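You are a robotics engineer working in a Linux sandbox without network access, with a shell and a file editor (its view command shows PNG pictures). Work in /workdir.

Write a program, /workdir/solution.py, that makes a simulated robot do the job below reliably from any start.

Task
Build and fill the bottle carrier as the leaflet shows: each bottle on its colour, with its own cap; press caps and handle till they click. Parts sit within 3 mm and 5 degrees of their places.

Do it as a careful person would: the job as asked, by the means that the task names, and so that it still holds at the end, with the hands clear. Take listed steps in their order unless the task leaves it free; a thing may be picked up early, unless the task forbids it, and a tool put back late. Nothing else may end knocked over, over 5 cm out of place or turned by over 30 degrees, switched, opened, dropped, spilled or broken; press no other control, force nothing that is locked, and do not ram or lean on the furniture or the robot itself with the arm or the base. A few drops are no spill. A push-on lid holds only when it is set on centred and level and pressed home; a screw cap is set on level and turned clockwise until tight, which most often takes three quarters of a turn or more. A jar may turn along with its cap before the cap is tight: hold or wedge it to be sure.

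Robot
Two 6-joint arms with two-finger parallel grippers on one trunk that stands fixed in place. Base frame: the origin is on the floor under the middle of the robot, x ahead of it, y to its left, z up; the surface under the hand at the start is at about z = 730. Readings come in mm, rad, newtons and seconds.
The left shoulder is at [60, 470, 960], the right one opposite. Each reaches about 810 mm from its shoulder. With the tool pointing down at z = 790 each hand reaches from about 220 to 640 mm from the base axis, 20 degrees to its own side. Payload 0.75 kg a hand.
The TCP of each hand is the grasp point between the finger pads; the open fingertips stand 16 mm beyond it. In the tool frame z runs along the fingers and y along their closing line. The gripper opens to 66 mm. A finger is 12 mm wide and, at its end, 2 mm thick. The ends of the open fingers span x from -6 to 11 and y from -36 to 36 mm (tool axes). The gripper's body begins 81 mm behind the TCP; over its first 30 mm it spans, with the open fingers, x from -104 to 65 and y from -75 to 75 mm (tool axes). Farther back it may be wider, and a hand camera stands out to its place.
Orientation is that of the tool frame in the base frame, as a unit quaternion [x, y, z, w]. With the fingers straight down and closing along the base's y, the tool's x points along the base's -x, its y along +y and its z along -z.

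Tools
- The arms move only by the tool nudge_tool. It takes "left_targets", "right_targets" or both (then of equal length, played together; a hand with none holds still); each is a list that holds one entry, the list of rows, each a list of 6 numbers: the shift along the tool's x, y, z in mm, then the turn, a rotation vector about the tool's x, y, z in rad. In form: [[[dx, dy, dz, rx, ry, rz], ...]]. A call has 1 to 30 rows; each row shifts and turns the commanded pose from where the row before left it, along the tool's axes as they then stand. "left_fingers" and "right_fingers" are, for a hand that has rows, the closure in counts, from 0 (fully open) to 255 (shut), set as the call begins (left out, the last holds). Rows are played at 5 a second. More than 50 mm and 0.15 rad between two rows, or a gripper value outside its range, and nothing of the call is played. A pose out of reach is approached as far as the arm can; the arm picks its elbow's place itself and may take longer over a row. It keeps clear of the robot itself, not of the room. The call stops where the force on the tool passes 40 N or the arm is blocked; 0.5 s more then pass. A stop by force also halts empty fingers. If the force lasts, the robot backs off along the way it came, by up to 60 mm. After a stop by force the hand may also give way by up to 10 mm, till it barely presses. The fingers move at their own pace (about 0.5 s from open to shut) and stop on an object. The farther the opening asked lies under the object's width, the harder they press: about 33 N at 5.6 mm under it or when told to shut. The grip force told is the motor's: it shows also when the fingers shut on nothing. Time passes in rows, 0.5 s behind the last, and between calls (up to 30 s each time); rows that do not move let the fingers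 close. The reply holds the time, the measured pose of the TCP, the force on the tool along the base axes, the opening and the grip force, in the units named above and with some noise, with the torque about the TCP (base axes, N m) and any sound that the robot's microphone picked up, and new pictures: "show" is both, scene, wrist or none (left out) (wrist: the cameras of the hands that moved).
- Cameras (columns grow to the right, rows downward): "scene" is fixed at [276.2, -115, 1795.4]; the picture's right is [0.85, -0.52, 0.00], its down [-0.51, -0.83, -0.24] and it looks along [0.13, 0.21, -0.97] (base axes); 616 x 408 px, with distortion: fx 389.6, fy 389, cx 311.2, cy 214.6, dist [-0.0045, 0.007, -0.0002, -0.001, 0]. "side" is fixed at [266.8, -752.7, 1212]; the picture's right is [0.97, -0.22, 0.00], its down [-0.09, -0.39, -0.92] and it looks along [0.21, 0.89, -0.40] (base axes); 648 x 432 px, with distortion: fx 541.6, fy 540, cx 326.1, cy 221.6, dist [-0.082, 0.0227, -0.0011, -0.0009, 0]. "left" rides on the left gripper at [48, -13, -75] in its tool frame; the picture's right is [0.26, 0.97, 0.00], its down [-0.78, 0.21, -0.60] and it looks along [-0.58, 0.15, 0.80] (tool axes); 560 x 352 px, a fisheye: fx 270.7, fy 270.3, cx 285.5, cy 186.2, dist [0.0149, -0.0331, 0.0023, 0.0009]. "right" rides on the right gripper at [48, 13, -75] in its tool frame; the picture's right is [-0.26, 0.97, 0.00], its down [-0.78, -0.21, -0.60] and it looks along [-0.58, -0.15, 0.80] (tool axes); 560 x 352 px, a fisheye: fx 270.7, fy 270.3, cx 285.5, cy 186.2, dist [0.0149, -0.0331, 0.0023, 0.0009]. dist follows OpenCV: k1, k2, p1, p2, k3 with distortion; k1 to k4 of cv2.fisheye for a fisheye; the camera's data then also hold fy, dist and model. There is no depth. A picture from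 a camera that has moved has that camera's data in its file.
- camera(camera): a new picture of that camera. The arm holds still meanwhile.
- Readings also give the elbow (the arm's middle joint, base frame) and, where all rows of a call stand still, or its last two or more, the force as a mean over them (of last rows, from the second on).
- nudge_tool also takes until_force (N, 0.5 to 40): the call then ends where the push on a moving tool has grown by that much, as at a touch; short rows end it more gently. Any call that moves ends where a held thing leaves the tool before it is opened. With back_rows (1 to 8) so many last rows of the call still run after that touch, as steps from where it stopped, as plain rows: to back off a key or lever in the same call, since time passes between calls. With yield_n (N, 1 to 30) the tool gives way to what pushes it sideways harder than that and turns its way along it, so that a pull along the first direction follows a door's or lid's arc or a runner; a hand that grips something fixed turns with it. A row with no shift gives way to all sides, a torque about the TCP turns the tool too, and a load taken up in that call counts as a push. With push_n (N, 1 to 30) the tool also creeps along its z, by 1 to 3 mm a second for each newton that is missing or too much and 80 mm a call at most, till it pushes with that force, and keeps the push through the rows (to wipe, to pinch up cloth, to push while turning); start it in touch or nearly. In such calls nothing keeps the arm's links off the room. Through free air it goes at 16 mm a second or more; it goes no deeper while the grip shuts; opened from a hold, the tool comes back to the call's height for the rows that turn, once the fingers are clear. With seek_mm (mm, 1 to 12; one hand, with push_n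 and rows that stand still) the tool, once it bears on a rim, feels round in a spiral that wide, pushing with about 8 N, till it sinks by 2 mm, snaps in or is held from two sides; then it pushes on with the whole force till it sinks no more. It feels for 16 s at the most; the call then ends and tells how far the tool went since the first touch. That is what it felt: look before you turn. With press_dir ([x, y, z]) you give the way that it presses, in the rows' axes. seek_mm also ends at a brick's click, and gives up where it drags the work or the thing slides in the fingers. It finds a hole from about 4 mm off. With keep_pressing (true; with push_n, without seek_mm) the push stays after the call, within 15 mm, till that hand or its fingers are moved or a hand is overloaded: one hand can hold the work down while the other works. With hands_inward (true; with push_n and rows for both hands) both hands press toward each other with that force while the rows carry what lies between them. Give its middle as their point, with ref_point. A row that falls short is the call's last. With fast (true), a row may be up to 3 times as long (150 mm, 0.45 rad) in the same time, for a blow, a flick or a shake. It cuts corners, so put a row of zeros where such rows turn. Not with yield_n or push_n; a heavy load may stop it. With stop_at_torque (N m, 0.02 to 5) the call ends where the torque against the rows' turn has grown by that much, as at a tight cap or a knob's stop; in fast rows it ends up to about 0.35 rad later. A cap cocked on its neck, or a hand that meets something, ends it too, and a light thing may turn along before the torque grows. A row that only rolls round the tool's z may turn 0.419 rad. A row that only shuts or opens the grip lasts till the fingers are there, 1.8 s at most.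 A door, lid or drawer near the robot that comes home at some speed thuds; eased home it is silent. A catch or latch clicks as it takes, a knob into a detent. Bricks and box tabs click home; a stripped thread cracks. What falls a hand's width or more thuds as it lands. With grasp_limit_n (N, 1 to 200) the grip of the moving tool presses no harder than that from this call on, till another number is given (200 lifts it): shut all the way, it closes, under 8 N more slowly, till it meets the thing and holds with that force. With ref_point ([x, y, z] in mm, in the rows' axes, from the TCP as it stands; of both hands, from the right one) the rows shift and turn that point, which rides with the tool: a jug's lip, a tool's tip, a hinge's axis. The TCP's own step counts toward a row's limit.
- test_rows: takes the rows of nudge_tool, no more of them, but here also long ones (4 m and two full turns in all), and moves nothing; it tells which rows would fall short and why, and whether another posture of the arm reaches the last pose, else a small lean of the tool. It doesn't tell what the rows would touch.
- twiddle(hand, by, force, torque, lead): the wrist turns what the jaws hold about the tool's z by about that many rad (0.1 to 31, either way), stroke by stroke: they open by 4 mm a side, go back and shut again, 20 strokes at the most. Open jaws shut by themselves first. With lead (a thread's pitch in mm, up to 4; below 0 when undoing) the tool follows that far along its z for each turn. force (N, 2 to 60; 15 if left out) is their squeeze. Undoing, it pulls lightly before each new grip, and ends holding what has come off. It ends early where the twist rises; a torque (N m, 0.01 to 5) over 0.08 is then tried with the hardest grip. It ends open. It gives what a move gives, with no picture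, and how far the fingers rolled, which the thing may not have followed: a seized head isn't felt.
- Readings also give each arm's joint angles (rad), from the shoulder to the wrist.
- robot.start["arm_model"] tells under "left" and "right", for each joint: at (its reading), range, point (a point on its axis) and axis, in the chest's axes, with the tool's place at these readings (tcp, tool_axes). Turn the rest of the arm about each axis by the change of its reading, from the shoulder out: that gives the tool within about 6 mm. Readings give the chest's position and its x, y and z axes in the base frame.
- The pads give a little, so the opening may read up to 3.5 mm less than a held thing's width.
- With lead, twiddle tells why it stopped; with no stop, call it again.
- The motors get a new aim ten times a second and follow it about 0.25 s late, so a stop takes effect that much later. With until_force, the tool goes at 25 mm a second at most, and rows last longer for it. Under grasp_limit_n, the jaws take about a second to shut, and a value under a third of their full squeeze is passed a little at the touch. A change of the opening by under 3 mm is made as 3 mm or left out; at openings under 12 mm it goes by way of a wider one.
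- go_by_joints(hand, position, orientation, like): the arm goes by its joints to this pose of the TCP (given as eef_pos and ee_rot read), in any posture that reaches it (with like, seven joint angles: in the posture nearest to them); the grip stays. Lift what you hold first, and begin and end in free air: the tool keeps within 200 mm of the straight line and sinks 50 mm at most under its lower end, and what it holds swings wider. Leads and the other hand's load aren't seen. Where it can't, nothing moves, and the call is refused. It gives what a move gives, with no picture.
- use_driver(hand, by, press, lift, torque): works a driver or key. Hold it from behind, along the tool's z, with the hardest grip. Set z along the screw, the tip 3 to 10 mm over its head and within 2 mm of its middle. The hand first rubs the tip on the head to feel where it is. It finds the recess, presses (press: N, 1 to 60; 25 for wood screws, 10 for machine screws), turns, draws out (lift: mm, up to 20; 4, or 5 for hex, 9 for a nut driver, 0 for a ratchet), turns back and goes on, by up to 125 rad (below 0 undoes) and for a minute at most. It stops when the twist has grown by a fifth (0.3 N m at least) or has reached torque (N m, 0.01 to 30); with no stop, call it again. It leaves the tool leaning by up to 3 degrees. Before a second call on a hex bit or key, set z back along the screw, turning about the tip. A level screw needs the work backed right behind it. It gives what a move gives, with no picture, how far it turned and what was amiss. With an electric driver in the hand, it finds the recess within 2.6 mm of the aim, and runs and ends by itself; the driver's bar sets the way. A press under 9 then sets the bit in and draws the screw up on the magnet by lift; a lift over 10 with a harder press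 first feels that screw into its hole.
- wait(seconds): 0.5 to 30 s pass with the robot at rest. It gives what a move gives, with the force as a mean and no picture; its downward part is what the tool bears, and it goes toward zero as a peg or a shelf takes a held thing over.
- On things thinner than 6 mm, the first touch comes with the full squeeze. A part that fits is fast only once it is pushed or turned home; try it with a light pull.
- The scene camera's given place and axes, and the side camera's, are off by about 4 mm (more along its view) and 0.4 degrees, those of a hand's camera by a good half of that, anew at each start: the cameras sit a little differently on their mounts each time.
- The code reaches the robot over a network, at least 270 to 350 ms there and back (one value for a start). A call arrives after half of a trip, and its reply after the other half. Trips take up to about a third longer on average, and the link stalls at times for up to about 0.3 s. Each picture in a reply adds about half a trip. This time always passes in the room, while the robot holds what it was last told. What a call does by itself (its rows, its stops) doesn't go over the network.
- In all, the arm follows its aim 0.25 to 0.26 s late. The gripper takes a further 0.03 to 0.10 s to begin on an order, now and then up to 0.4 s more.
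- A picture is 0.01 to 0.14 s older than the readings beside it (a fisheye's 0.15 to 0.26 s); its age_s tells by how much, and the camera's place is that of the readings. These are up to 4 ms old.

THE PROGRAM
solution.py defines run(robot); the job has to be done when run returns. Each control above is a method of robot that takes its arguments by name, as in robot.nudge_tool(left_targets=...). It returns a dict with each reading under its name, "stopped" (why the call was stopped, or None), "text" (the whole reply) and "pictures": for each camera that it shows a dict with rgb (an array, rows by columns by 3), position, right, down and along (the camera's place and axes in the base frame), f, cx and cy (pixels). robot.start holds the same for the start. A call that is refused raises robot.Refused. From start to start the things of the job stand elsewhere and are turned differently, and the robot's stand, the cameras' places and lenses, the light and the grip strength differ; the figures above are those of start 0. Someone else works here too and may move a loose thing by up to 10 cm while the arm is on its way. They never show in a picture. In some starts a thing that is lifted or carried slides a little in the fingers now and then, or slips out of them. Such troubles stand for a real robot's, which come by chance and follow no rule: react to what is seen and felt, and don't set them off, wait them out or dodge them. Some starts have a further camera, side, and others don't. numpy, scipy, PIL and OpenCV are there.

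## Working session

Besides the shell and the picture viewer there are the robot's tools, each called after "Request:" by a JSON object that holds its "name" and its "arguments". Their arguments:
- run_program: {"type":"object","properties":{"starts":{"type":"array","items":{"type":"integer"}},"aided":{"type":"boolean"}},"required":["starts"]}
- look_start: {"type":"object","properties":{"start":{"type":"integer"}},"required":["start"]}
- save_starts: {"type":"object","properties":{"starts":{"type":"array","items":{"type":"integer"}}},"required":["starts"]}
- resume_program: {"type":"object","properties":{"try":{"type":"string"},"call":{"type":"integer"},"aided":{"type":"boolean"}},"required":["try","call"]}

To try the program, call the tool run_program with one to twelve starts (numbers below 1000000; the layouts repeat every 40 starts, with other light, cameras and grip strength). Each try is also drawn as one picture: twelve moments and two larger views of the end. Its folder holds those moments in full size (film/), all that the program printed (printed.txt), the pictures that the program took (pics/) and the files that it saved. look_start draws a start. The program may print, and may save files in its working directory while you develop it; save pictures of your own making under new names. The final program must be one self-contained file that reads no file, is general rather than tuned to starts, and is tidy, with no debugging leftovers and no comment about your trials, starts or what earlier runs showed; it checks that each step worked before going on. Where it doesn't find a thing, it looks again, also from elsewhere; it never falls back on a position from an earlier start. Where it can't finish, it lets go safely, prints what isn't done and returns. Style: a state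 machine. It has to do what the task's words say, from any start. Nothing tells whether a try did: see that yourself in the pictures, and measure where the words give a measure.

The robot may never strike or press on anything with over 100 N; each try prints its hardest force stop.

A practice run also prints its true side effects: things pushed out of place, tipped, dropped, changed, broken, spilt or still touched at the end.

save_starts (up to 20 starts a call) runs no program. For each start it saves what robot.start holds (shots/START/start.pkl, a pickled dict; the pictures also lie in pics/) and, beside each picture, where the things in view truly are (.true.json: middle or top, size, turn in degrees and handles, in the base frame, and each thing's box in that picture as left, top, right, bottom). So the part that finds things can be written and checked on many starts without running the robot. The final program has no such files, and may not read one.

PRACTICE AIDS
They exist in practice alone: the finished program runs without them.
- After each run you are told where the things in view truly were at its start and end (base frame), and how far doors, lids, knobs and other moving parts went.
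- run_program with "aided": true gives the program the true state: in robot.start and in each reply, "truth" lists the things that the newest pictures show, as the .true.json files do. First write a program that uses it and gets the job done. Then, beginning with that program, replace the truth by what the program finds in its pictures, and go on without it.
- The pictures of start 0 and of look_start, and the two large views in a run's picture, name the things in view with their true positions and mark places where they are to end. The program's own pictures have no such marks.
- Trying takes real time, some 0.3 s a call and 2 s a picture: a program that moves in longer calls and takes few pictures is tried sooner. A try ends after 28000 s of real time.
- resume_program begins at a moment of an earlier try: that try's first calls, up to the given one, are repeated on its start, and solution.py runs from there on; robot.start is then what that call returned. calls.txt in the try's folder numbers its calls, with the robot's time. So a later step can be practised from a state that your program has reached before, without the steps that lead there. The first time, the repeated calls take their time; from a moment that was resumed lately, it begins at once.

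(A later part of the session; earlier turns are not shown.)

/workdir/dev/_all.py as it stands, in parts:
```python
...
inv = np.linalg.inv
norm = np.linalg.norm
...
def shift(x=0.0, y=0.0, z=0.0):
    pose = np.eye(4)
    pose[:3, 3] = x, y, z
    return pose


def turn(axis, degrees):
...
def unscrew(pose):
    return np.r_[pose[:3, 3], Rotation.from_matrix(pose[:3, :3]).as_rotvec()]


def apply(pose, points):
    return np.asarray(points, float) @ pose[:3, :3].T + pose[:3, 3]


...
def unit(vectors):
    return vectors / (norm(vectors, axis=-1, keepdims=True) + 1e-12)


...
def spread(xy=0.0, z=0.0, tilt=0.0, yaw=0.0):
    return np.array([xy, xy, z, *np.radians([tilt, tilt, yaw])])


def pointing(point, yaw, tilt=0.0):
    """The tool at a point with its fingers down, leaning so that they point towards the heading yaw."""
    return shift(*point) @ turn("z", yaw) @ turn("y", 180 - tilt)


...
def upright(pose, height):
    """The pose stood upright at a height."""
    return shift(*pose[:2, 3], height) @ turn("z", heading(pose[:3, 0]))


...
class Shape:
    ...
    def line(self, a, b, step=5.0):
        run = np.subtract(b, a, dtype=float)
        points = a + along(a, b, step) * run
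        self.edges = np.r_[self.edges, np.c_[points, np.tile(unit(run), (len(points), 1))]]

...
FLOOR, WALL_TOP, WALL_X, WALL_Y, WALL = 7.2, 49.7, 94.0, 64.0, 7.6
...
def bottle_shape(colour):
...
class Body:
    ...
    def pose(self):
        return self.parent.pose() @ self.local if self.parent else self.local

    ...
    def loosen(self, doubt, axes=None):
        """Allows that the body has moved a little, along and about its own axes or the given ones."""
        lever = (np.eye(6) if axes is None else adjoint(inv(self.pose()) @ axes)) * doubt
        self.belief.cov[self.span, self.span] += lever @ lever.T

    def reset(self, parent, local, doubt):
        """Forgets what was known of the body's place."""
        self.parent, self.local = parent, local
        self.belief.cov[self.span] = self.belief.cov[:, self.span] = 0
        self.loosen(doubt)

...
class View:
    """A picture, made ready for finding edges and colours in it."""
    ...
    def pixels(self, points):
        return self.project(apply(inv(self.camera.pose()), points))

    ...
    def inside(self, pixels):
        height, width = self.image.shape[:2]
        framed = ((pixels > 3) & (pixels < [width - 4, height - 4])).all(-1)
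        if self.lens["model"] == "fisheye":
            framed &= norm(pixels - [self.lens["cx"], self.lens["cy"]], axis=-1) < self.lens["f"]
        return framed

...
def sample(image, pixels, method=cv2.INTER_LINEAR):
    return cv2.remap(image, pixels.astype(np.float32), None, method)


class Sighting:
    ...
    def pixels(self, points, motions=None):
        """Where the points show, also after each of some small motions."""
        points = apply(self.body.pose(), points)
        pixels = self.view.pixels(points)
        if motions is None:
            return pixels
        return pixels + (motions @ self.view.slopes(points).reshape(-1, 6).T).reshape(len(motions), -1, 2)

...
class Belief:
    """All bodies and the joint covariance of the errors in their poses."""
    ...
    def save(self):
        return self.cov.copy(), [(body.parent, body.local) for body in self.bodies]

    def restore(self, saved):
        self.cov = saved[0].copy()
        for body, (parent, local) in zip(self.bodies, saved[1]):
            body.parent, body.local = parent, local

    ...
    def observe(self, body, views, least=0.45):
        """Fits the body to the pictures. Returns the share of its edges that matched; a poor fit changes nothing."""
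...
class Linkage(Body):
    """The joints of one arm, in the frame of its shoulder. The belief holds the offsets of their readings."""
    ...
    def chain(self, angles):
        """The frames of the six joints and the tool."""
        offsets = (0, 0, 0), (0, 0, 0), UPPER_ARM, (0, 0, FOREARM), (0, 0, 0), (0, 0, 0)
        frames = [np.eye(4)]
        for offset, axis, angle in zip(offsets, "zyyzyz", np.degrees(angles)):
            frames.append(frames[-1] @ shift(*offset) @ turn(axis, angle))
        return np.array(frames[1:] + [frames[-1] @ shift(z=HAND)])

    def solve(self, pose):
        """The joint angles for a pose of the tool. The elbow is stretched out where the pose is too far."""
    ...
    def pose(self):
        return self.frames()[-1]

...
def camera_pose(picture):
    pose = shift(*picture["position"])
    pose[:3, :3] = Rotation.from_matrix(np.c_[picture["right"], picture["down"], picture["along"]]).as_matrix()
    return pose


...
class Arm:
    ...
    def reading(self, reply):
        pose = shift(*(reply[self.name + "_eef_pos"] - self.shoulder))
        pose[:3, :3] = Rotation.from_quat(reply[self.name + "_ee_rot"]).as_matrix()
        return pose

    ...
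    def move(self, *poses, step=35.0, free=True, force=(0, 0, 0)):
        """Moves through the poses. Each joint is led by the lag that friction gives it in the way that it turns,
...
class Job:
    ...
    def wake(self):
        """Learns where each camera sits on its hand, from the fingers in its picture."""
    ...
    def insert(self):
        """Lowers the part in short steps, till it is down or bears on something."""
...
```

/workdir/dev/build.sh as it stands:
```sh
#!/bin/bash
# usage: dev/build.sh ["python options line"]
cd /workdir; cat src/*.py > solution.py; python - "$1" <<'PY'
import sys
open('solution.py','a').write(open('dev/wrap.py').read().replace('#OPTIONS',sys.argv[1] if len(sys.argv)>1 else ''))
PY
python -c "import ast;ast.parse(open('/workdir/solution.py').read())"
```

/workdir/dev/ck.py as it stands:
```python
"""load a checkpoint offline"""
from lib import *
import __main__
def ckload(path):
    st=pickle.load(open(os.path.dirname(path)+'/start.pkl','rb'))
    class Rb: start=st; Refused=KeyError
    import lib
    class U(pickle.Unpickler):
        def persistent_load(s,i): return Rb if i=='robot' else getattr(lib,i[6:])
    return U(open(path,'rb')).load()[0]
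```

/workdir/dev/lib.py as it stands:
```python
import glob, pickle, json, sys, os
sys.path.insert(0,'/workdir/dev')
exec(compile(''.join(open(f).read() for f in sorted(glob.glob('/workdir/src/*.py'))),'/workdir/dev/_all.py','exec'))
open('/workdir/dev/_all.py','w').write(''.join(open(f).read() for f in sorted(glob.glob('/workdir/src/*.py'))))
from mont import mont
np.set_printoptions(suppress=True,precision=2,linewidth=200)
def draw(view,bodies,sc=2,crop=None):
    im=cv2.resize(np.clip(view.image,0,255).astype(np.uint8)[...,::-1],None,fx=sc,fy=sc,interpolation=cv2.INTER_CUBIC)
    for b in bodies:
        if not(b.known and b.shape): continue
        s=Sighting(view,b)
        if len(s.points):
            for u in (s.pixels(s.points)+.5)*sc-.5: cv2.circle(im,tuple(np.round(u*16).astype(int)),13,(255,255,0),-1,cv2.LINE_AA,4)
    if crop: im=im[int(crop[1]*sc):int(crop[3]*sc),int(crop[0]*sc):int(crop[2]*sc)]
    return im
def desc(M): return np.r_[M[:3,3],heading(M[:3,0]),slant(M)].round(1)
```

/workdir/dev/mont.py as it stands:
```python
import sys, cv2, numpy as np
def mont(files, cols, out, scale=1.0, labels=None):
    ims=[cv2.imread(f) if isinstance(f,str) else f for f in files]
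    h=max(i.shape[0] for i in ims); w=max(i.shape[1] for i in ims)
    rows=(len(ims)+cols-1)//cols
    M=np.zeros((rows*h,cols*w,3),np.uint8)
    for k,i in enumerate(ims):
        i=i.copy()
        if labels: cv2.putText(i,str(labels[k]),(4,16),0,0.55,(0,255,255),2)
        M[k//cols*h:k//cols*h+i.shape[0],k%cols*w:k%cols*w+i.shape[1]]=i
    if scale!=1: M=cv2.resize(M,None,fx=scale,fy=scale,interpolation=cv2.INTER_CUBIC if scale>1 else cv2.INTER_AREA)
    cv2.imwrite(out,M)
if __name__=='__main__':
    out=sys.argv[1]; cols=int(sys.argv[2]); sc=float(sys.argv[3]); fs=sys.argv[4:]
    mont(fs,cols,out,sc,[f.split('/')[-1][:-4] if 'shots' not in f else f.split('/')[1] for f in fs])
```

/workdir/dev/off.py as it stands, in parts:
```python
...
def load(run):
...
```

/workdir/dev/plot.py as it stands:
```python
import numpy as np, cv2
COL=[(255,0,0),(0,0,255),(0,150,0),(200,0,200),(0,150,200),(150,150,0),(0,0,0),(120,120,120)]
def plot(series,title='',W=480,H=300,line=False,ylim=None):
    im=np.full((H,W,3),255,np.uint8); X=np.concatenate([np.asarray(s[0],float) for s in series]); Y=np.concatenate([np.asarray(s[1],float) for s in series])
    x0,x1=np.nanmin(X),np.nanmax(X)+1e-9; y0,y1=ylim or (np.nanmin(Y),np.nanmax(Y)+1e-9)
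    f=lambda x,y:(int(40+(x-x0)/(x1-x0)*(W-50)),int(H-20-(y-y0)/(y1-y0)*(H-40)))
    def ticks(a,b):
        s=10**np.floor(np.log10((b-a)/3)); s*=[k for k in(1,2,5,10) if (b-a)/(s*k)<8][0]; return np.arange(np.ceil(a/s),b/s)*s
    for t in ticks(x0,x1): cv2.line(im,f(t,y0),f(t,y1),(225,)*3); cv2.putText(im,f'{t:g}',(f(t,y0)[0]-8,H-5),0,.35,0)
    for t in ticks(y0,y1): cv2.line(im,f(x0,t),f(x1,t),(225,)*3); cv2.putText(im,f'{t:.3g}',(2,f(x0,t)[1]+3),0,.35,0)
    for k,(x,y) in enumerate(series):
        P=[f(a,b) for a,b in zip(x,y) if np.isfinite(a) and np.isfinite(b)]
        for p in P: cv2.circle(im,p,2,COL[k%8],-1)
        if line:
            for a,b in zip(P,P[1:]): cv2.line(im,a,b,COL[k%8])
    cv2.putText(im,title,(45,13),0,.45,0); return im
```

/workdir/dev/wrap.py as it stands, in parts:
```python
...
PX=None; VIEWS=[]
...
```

View /workdir/view/a.png

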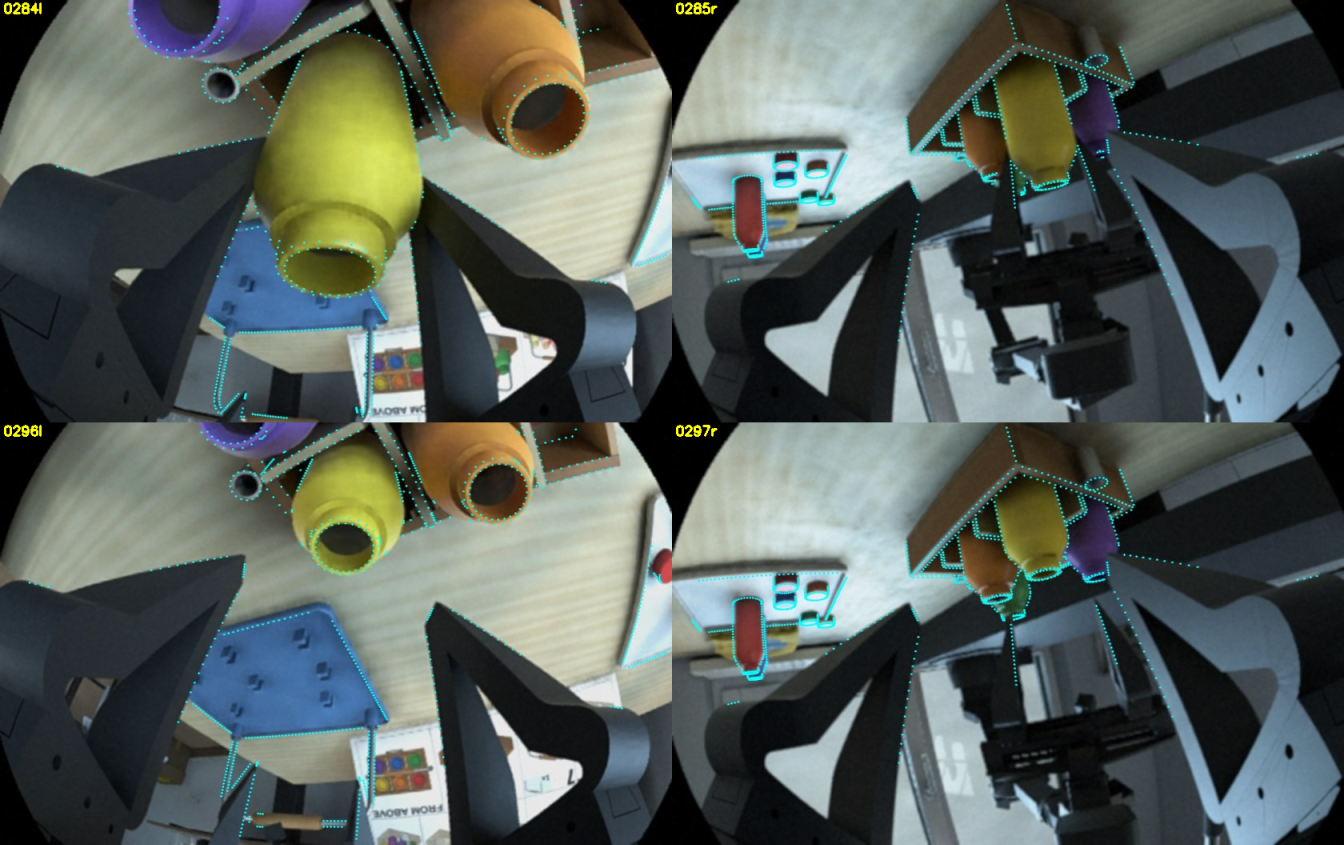

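```bash
cd /workdir; cat > /tmp/opt.py <<'E'
OVERLAY=False
def EXP(job):
    a=job.left; job.wake()
    r=PX.r.camera(camera='left'); print(list(r.keys()))
    a.move(pointing((345,-60,900),-65,10))
    q0=a.linkage.solve(a.command); out=[]
    def by_rows(q):
        C=a.linkage.chain(q)[-1]; row=unscrew(inv(a.command)@C); a.command=C
        return PX.r.nudge_tool(left_targets=[[row.tolist()]])
    def by_joints(q):
        C=a.linkage.chain(q)[-1]; a.command=C
        like=np.insert(q*[-1,1,1,-1,1,-1],2,0)
        return PX.r.go_by_joints(hand='left',position=(C[:3,3]+a.shoulder).tolist(),orientation=Rotation.from_matrix(C[:3,:3]).as_quat().tolist(),like=like.tolist())
    for name,f in (('rows',by_rows),('joints',by_joints)):
        for j,st in ((2,.15),(1,.3),(4,.12),(0,.08),(3,.12)):
            q=q0.copy()
            for d in [1]*6+[-1]*12+[1]*6+[6,-6,6,-6]:
                q[j]+=np.radians(st*d); r=f(q); out.append((name,j,r['time_s'],q.copy(),a.linkage.solve(a.reading(r))))
    pickle.dump(out,open('hyst.pkl','wb'))
E
dev/build.sh "$(cat /tmp/opt.py)"
```

```text
(no output)
```

Request:
{"name": "run_program", "arguments": {"starts": [8], "aided": true}}

```text
start 8: the program ran to its end; ended at 303 s after 292 calls; force stops 0; side effects: none; picture: runs/018_start8/film.png
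truly, at the start (base frame, mm): plywood carrier base middle [470.0, -12.0, 755.0], turned 2.0 degrees; long divider middle [575.0, -298.0, 766.0], turned -96.0 degrees; short divider middle [525.0, -248.0, 766.0], turned -96.0 degrees; short divider middle [470.0, -242.0, 766.0], turned -96.0 degrees; picnic name plate middle [482.0, -367.0, 765.0], turned -96.0 degrees; red juice bottle middle [575.0, 275.0, 789.0], turned -90.0 degrees; orange juice bottle middle [652.0, 351.0, 789.0], turned -90.0 degrees; yellow juice bottle middle [575.0, 199.0, 789.0], turned -90.0 degrees; green juice bottle middle [652.0, 199.0, 789.0], turned -90.0 degrees; blue juice bottle middle [575.0, 351.0, 789.0], turned -90.0 degrees; purple juice bottle middle [652.0, 275.0, 789.0], turned -90.0 degrees; red juice cap middle [513.0, 187.0, 744.0], turned -90.0 degrees; orange juice cap middle [465.0, 223.0, 744.0], turned -90.0 degrees; yellow juice cap middle [426.0, 413.0, 738.0], turned -10.0 degrees; green juice cap middle [465.0, 363.0, 744.0], turned -90.0 degrees; blue juice cap middle [513.0, 257.0, 744.0], turned -90.0 degrees
truly, at the end (base frame, mm): plywood carrier base middle [470.0, -12.0, 755.0], turned 2.0 degrees; long divider middle [575.0, -298.0, 766.0], turned -96.0 degrees; short divider middle [525.0, -248.0, 766.0], turned -96.0 degrees; short divider middle [470.0, -242.0, 766.0], turned -96.0 degrees; picnic name plate middle [482.0, -367.0, 765.0], turned -96.0 degrees; red juice bottle middle [575.0, 275.0, 789.0], turned -90.0 degrees; orange juice bottle middle [652.0, 351.0, 789.0], turned -90.0 degrees; yellow juice bottle middle [575.0, 199.0, 789.0], turned -90.0 degrees; green juice bottle middle [652.0, 199.0, 789.0], turned -90.0 degrees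; blue juice bottle middle [575.0, 351.0, 789.0], turned -90.0 degrees; purple juice bottle middle [652.0, 275.0, 789.0], turned -90.0 degrees; red juice cap middle [513.0, 187.0, 744.0], turned -90.0 degrees; orange juice cap middle [465.0, 223.0, 744.0], turned -90.0 degrees; yellow juice cap middle [426.0, 413.0, 738.0], turned -10.0 degrees; green juice cap middle [465.0, 363.0, 744.0], turned -90.0 degrees; blue juice cap middle [513.0, 257.0, 744.0], turned -90.0 degrees
```

```bash
cd /workdir/dev; grep "^\[" ../runs/018_start8/out.txt; cat > m12.py <<'E'
from lib import *
from plot import plot
O=pickle.load(open('../runs/018_start8/hyst.pkl','rb')); ims=[]
for name in('rows','joints'):
  row=[]
  for j in(2,1,4,0,3):
    o=[x for x in O if x[0]==name and x[1]==j]; c=np.degrees([x[3] for x in o]); m=np.degrees([x[4] for x in o]); t=[x[2] for x in o]
    n=np.arange(len(o)); c0=c[-1]
    row.append(plot([(n,c[:,j]-c0[j])]+[(n,m[:,k]-c0[k]) for k in [j]+[k for k in range(6) if k!=j]],f'{name} j{j} dt={np.mean(np.diff(t)):.1f}',W=330,H=330,line=True))
  ims.append(np.hstack(row))
cv2.imwrite('../view/a.png',np.vstack(ims))
E
OMP_NUM_THREADS=1 python m12.py
```

```text
['stopped', 'text', 'taken', 'truth', 'pictures']
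```

View /workdir/view/a.png

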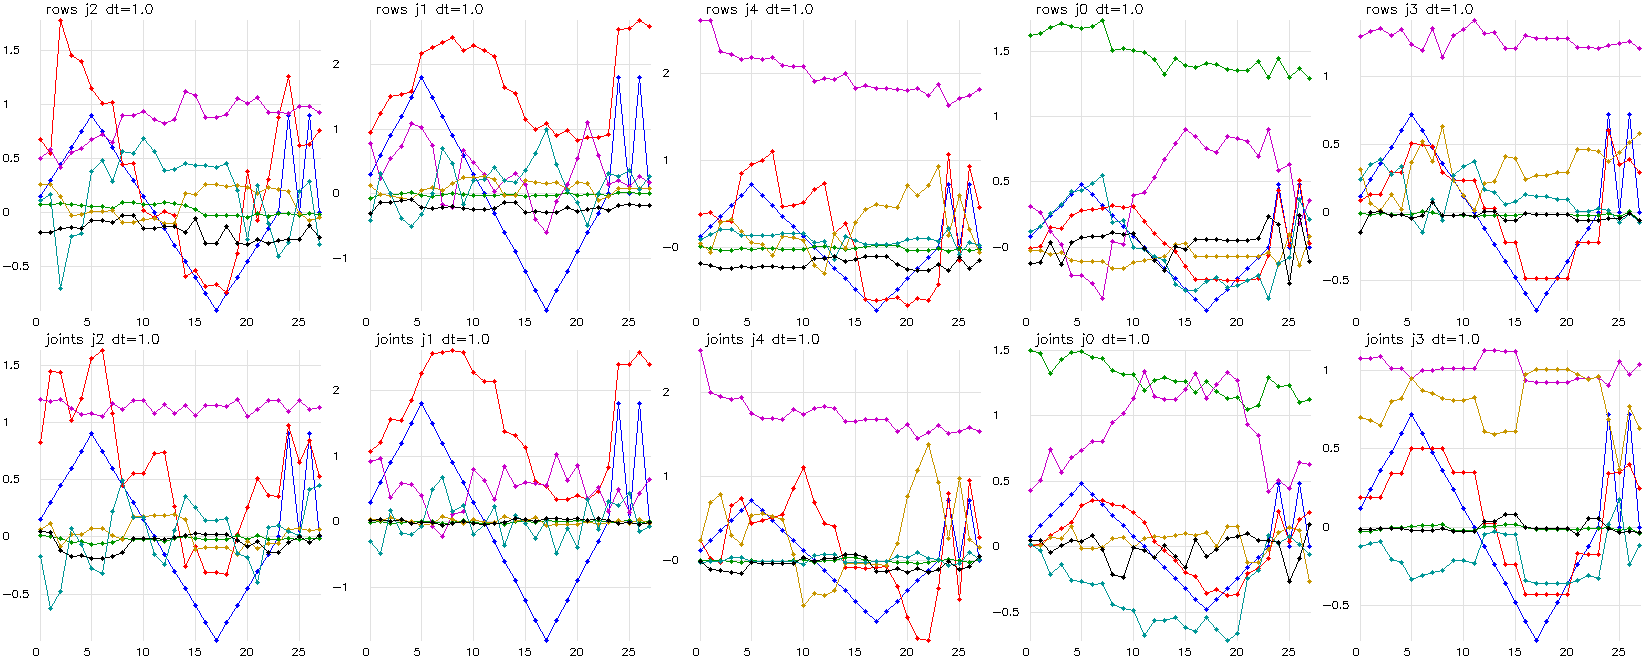

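```bash
cd /workdir/dev; cat > m12.py <<'E'
from lib import *
from plot import plot
O=pickle.load(open('../runs/018_start8/hyst.pkl','rb')); ims=[]
lk=Linkage(Belief(),(0,0,0))
for name in('rows','joints'):
  row=[]
  for j in(2,4,0,3):
    o=[x for x in O if x[0]==name and x[1]==j]
    R=turn('z',np.degrees(o[0][3][0]))[:3,:3]
    e=np.array([np.r_[(lk.chain(x[4])[-1]-lk.chain(x[3])[-1])[:3,3]@R, 3.5*np.degrees(Rotation.from_matrix(lk.chain(x[4])[-1][:3,:3]@lk.chain(x[3])[-1][:3,:3].T).as_rotvec()@R)] for x in o])
    e-=e.mean(0); n=np.arange(len(o))
    row.append(plot([(n,e[:,k]) for k in range(6)],f'{name} j{j}: radial,side,up,rr,rs,rz',W=400,H=330,line=True))
  ims.append(np.hstack(row))
cv2.imwrite('../view/a.png',np.vstack(ims))
print(np.degrees(O[0][3]))
E
OMP_NUM_THREADS=1 python m12.py
```

```text
[-61.66  49.44  41.81  -0.83  77.97   3.75]
```

View /workdir/view/a.png

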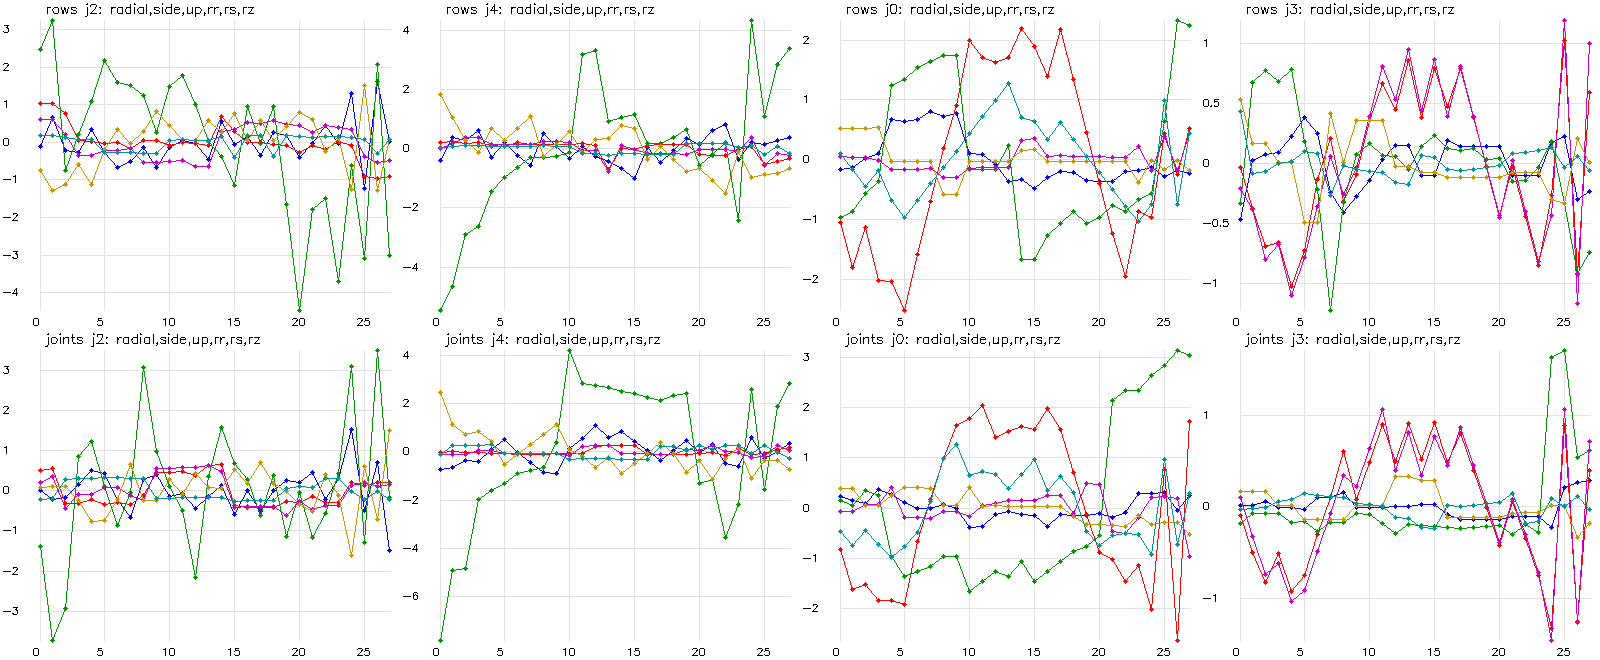

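```bash
cd /workdir/dev; cat >> ck.py <<'E'
def calls(run):
    """{call number: (name,args,reply)}"""
    L=pickle.load(open(run+'/log.pkl','rb')); first=int([l for l in open(run+'/out.txt') if l.startswith('==')][0].split()[1])
    return {first+i:x for i,x in enumerate(L) if i}
def pic_view(job,C,n,mounts={}):
    name=C[n][1]['camera']; a=getattr(job,name); p=C[n][2]['pictures'][name]; st=job.robot.start
    m=inv(shift(*a.shoulder)@a.reading(st))@camera_pose(st['pictures'][name])
    a.linkage.angles=a.linkage.solve(shift(*-a.shoulder)@camera_pose(p)@inv(m))
    return View(p,a.camera)
E
cat > m13.py <<'E'
from ck import *
import lib
C=calls('../runs/017_start8'); print({k:v for k,v in C[269][2]['pictures']['left'].items() if k!='rgb'}); print([ (t['name'],t['size'],t.get('foot_top_z')) for t in C[269][2]['truth'] if 'green' in t['name'] or 'blue' in t['name']])
def shp(top,sh,b0=0):
    lib.BOTTLE_TOP=104+top; lib.BOTTLE=((0, 25.0), (76+sh, 25.1), (81+sh, 24.3), (87+sh, 21.4), (94.3+sh, 16.4))
res={}
for ckn,vs in(('0262_insert',(261,262)),('0270_check',(269,270)),('0285_insert',(284,285)),('0297_check',(296,297)),('0297_check',(308,309))):
    j=ckload(f'../runs/017_start8/ck/{ckn}.pkl'); V=[pic_view(j,C,n) for n in vs]
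    for a in j.arms: a.hand.loosen(spread(1,1,.3,.3))
    for _ in range(2):
        for b in (j.carrier,*j.boards): q=j.belief.observe(b,V)
    print(ckn,j.belief.observe(j.carrier,V))
    S=j.belief.save()
    for b in j.bottles:
        if b.parent is not j.carrier: continue
        for top,sh in product((0,1,1.5,2,2.5),(0,.7,1.4,2)):
            shp(top,sh); b.shape=lib.bottle_shape(b.name.split()[0]); b.reset(j.carrier,upright(b.local,FLOOR),spread(1.5))
            res.setdefault((top,sh),[]).append(j.belief.observe(b,V) or 0); j.belief.restore(S)
for k,v in res.items(): print(k,np.mean(v).round(3),np.array(v))
E
OMP_NUM_THREADS=1 python m13.py | cut -c1-420
```

```text
{'position': array([307.2,  49.5, 933.6]), 'right': array([ 0.85,  0.52, -0.11]), 'down': array([ 0.35, -0.39,  0.85]), 'along': array([ 0.4 , -0.76, -0.51]), 'f': 270.7, 'cx': 285.5, 'cy': 186.2, 'fy': 270.3, 'dist': array([ 0.01, -0.03,  0.  ,  0.  ]), 'model': 'fisheye', 'age_s': 0.254}
[('green juice bottle', [50.0, 50.0, 106.0], [737.0, 843.0]), ('blue juice bottle', [50.0, 50.0, 106.0], [736.0, 842.0]), ('green juice cap', [35.0, 35.0, 16.0], [736.0, 752.0]), ('blue juice cap', [35.0, 35.0, 16.0], [736.0, 752.0])]
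0262_insert 0.8803418803418803
0270_check 0.88671875
0285_insert 0.8686440677966102
0297_check 0.8785425101214575
0297_check 0.7492957746478873
(0, 0) 0.701 [0.   0.61 0.84 0.82 0.79 0.6  0.59 0.81 0.8  0.83 0.79 0.85 0.63 0.83 0.73 0.7 ]
(0, 0.7) 0.721 [0.   0.85 0.82 0.81 0.81 0.61 0.61 0.79 0.79 0.86 0.8  0.84 0.63 0.84 0.73 0.74]
(0, 1.4) 0.72 [0.   0.85 0.82 0.81 0.84 0.59 0.56 0.84 0.82 0.85 0.75 0.83 0.65 0.84 0.73 0.74]
(0, 2) 0.712 [0.   0.85 0.81 0.81 0.78 0.59 0.56 0.79 0.8  0.85 0.79 0.84 0.65 0.84 0.72 0.72]
(1, 0) 0.681 [0.   0.82 0.85 0.74 0.8  0.73 0.65 0.77 0.74 0.78 0.67 0.71 0.64 0.72 0.64 0.66]
(1, 0.7) 0.694 [0.   0.82 0.86 0.72 0.83 0.74 0.65 0.81 0.76 0.82 0.69 0.71 0.64 0.74 0.64 0.68]
(1, 1.4) 0.701 [0.   0.82 0.88 0.76 0.83 0.78 0.61 0.8  0.75 0.82 0.68 0.75 0.64 0.75 0.63 0.71]
(1, 2) 0.693 [0.   0.8  0.88 0.76 0.8  0.78 0.61 0.76 0.77 0.81 0.7  0.71 0.63 0.72 0.64 0.7 ]
(1.5, 0) 0.677 [0.   0.82 0.83 0.67 0.82 0.78 0.76 0.71 0.66 0.76 0.67 0.73 0.57 0.7  0.69 0.67]
(1.5, 0.7) 0.68 [0.   0.8  0.83 0.69 0.86 0.75 0.76 0.72 0.69 0.76 0.67 0.69 0.56 0.72 0.67 0.7 ]
(1.5, 1.4) 0.687 [0.   0.84 0.84 0.67 0.87 0.79 0.71 0.76 0.72 0.79 0.65 0.68 0.59 0.71 0.67 0.7 ]
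(1.5, 2) 0.677 [0.   0.83 0.84 0.67 0.81 0.81 0.67 0.76 0.71 0.79 0.65 0.69 0.56 0.68 0.67 0.69]
(2, 0) 0.726 [0.   0.84 0.83 0.9  0.85 0.74 0.65 0.78 0.67 0.81 0.82 0.78 0.6  0.74 0.81 0.8 ]
(2, 0.7) 0.729 [0.   0.86 0.82 0.91 0.88 0.73 0.53 0.81 0.68 0.82 0.82 0.77 0.61 0.77 0.81 0.84]
(2, 1.4) 0.732 [0.   0.81 0.84 0.9  0.88 0.76 0.61 0.8  0.7  0.84 0.82 0.77 0.59 0.77 0.8  0.84]
(2, 2) 0.727 [0.   0.86 0.83 0.91 0.85 0.77 0.53 0.81 0.7  0.83 0.82 0.77 0.59 0.74 0.8  0.82]
(2.5, 0) 0.759 [0.   0.91 0.87 0.93 0.83 0.73 0.69 0.78 0.75 0.83 0.84 0.83 0.66 0.82 0.86 0.81]
(2.5, 0.7) 0.76 [0.   0.88 0.86 0.93 0.87 0.74 0.62 0.79 0.75 0.84 0.84 0.83 0.65 0.84 0.85 0.85]
(2.5, 1.4) 0.762 [0.   0.79 0.88 0.94 0.91 0.72 0.69 0.76 0.78 0.85 0.82 0.85 0.66 0.85 0.85 0.85]
(2.5, 2) 0.768 [0.   0.89 0.88 0.93 0.86 0.75 0.73 0.83 0.77 0.85 0.82 0.81 0.66 0.84 0.84 0.83]
```

```bash
cd /workdir/dev; cat > m13.py <<'E'
from ck import *
import lib
C=calls('../runs/017_start8')
lib.BOTTLE_TOP=106.5; lib.BOTTLE=((0, 25.0), (77.4, 25.1), (82.4, 24.3), (88.4, 21.4), (95.7, 16.4))
rs=np.arange(8,28,.1); zs=np.arange(70,112,.1); H=np.zeros((2,len(zs),len(rs))); N=np.zeros_like(H)+1e-9; crops=[]
for ckn,vs in(('0262_insert',(261,262)),('0270_check',(269,270)),('0285_insert',(284,285)),('0297_check',(296,297)),('0297_check',(308,309)),('0297_check',(311,312))):
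    j=ckload(f'../runs/017_start8/ck/{ckn}.pkl'); V=[pic_view(j,C,n) for n in vs]
    if vs[0]>300: j.bottles[0].local=None
    for a in j.arms: a.hand.loosen(spread(1,1,.3,.3))
    for b in j.bottles: b.shape=lib.bottle_shape(b.name.split()[0])
    for _ in range(2):
        for b in (j.carrier,*j.boards): q=j.belief.observe(b,V)
    for b in j.bottles:
        if b.parent is not j.carrier or not b.known: continue
        b.reset(j.carrier,upright(b.local,FLOOR),spread(1.5)); q=j.belief.observe(b,V) or 0
        if q<.75: continue
        for v in V:
            eye=apply(inv(b.pose()),v.camera.pose()[:3,3]); d=norm(eye-[0,0,100])
            if d>190 or not v.inside(v.pixels(apply(b.pose(),[(0,0,100)])))[0]: continue
            g=np.hypot(cv2.Sobel(v.image,-1,1,0),cv2.Sobel(v.image,-1,0,1)).max(2); g=np.minimum(g,80)
            for ang in range(0,360,10):
                u=np.array([np.cos(np.radians(ang)),np.sin(np.radians(ang)),0])
                P=apply(b.pose(),(rs[None,:,None]*u+zs[:,None,None]*[0,0,1]).reshape(-1,3)); px=v.pixels(P).reshape(len(zs),len(rs),2); ok=v.inside(px)
                s=sample(g,px); H[0]+=s*ok; N[0]+=ok
                if u@unit(eye*[1,1,0])>0.2: H[1]+=s*ok; N[1]+=ok
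            if d<110 and len(crops)<3:
                c=v.pixels(apply(b.pose(),[(0,0,95)]))[0]; im=cv2.getRectSubPix(np.clip(v.image,0,255).astype(np.uint8)[...,::-1].copy(),(150,150),tuple(c)); crops.append(cv2.resize(im,(280,280),interpolation=cv2.INTER_CUBIC))
ims=[]
for h in H/N:
    im=cv2.applyColorMap(np.clip((h-h.min())/(h.max()-h.min())*255,0,255).astype(np.uint8)[::-1],cv2.COLORMAP_INFERNO); im=cv2.resize(im,None,fx=2,fy=2)
    for z in range(70,112,2): cv2.putText(im,str(z),(0,int((112-z)*20)+3),0,.35,(255,255,255)); cv2.line(im,(22,int((112-z)*20)),(30,int((112-z)*20)),(255,255,255))
    for r in range(10,28,2): cv2.putText(im,str(r),(int((r-8)*20)-6,835),0,.35,(255,255,255))
    ims.append(im)
    from scipy.ndimage import maximum_filter
    pk=np.argwhere((h==maximum_filter(h,15))&(h>.6*h.max())); print([(round(zs[a],1),round(rs[b],1),round(h[a,b])) for a,b in pk])
cv2.imwrite('../view/a.png',np.hstack(ims+[np.vstack(crops+[crops[0]*0]*(3-len(crops)))]))
E
OMP_NUM_THREADS=1 python m13.py | sed 's/np.float64//g' | cut -c1-420
```

```text
[((70.0), (25.9), 39), ((70.4), (27.9), 38), ((77.5), (8.7), 30), ((79.4), (25.4), 42), ((79.8), (9.8), 30), ((81.3), (24.9), 42), ((82.5), (24.7), 42), ((82.9), (8.0), 32), ((83.6), (24.5), 42), ((86.4), (8.9), 31), ((88.8), (8.0), 34), ((90.9), (9.3), 33), ((92.4), (8.0), 31), ((93.0), (11.7), 41), ((94.5), (10.8), 40), ((96.3), (10.0), 40), ((97.5), (13.5), 36), ((97.9), (16.6), 41), ((100.6), (14.2), 37), ((101.7
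[((70.0), (25.8), 41), ((70.1), (27.9), 38), ((72.5), (25.7), 40), ((74.7), (25.8), 41), ((82.6), (25.2), 38), ((85.4), (26.7), 36), ((90.9), (9.2), 41), ((92.2), (26.6), 33), ((92.5), (11.5), 38), ((92.6), (8.0), 39), ((93.8), (27.4), 32), ((96.7), (13.1), 41), ((96.7), (16.2), 40), ((104.5), (10.4), 51), ((104.9), (16.6), 33), ((106.4), (17.0), 33), ((107.8), (17.6), 32), ((110.9), (16.9), 31)]Traceback (most recent call last):
  File "/workdir/dev/m13.py", line 36, in <module>
    cv2.imwrite('../view/a.png',np.hstack(ims+[np.vstack(crops+[crops[0]*0]*(3-len(crops)))]))
                                                                ~~~~~^^^
IndexError: list index out of range
```

View /workdir/view/a.png

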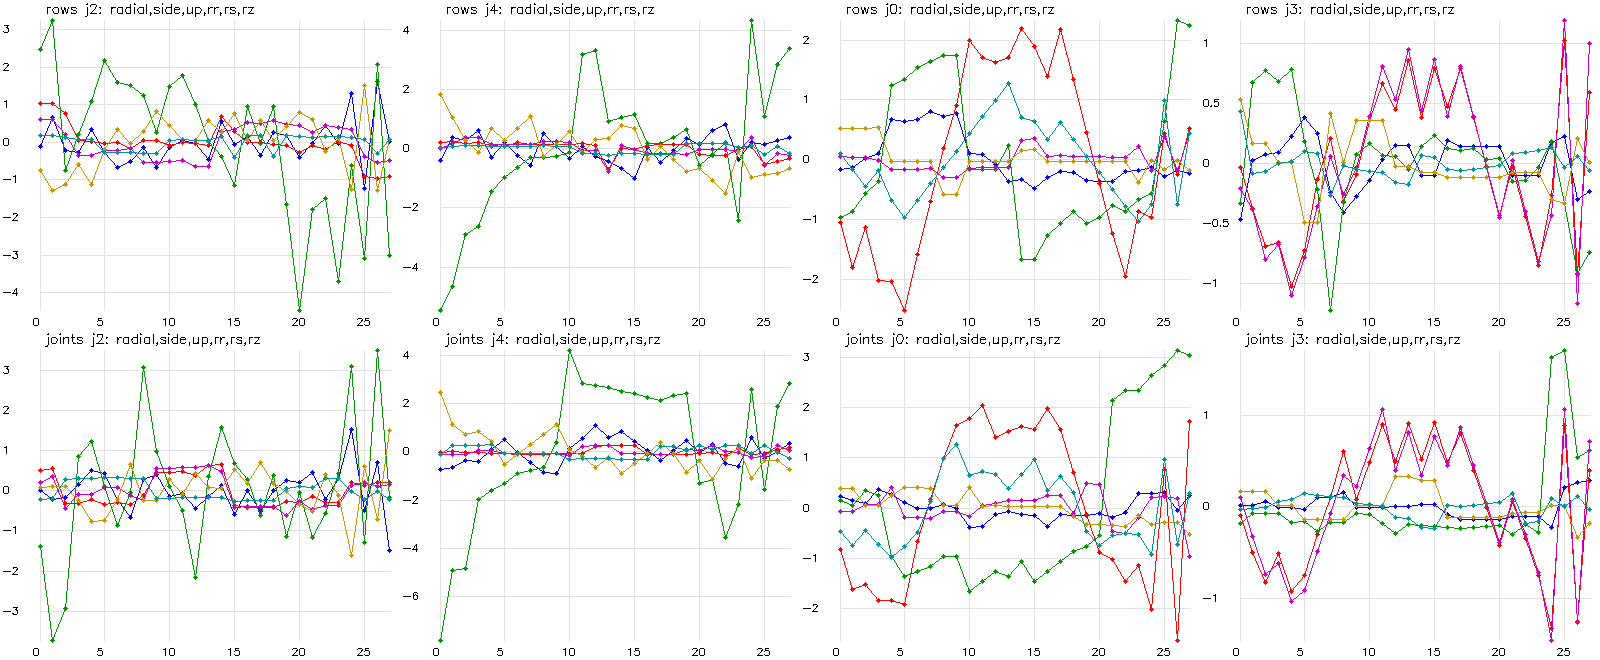

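```bash
cd /workdir/dev; cat > m13.py <<'E'
from ck import *
import lib
C=calls('../runs/017_start8')
lib.BOTTLE_TOP=106.; lib.BOTTLE=((0, 25.0), (77.4, 25.1), (82.4, 24.3), (88.4, 21.4), (95.7, 16.4))
ims=[]
for ckn,vs,bi,crop in(('0285_insert',(284,285),2,(200,130,350,280)),('0285_insert',(284,285),1,(370,10,520,160)),('0297_check',(296,297),2,(215,10,365,160))):
    j=ckload(f'../runs/017_start8/ck/{ckn}.pkl'); V=[pic_view(j,C,n) for n in vs]
    for a in j.arms: a.hand.loosen(spread(1,1,.3,.3))
    for b in j.bottles: b.shape=lib.bottle_shape(b.name.split()[0])
    for _ in range(2):
        for b in (j.carrier,*j.boards): q=j.belief.observe(b,V)
    b=j.bottles[bi]
    if b.parent is j.carrier: b.reset(j.carrier,upright(b.local,FLOOR),spread(1.5))
    else: b.loosen(spread(1,2,1))
    print(j.belief.observe(b,V),desc(b.pose()))
    ims.append(np.vstack([draw(V[0],[],3,crop),draw(V[0],[b],3,crop)]))
cv2.imwrite('../view/a.png',np.hstack(ims))
E
OMP_NUM_THREADS=1 python m13.py
```

```text
0.8292682926829268 [347.3 -79.7 762.5   3.8   0.3]
0.7615384615384615 [342.  -16.9 737.1 -71.5   0.1]
0.8516483516483516 [343.8 -77.3 737.1   3.5   0.1]
```

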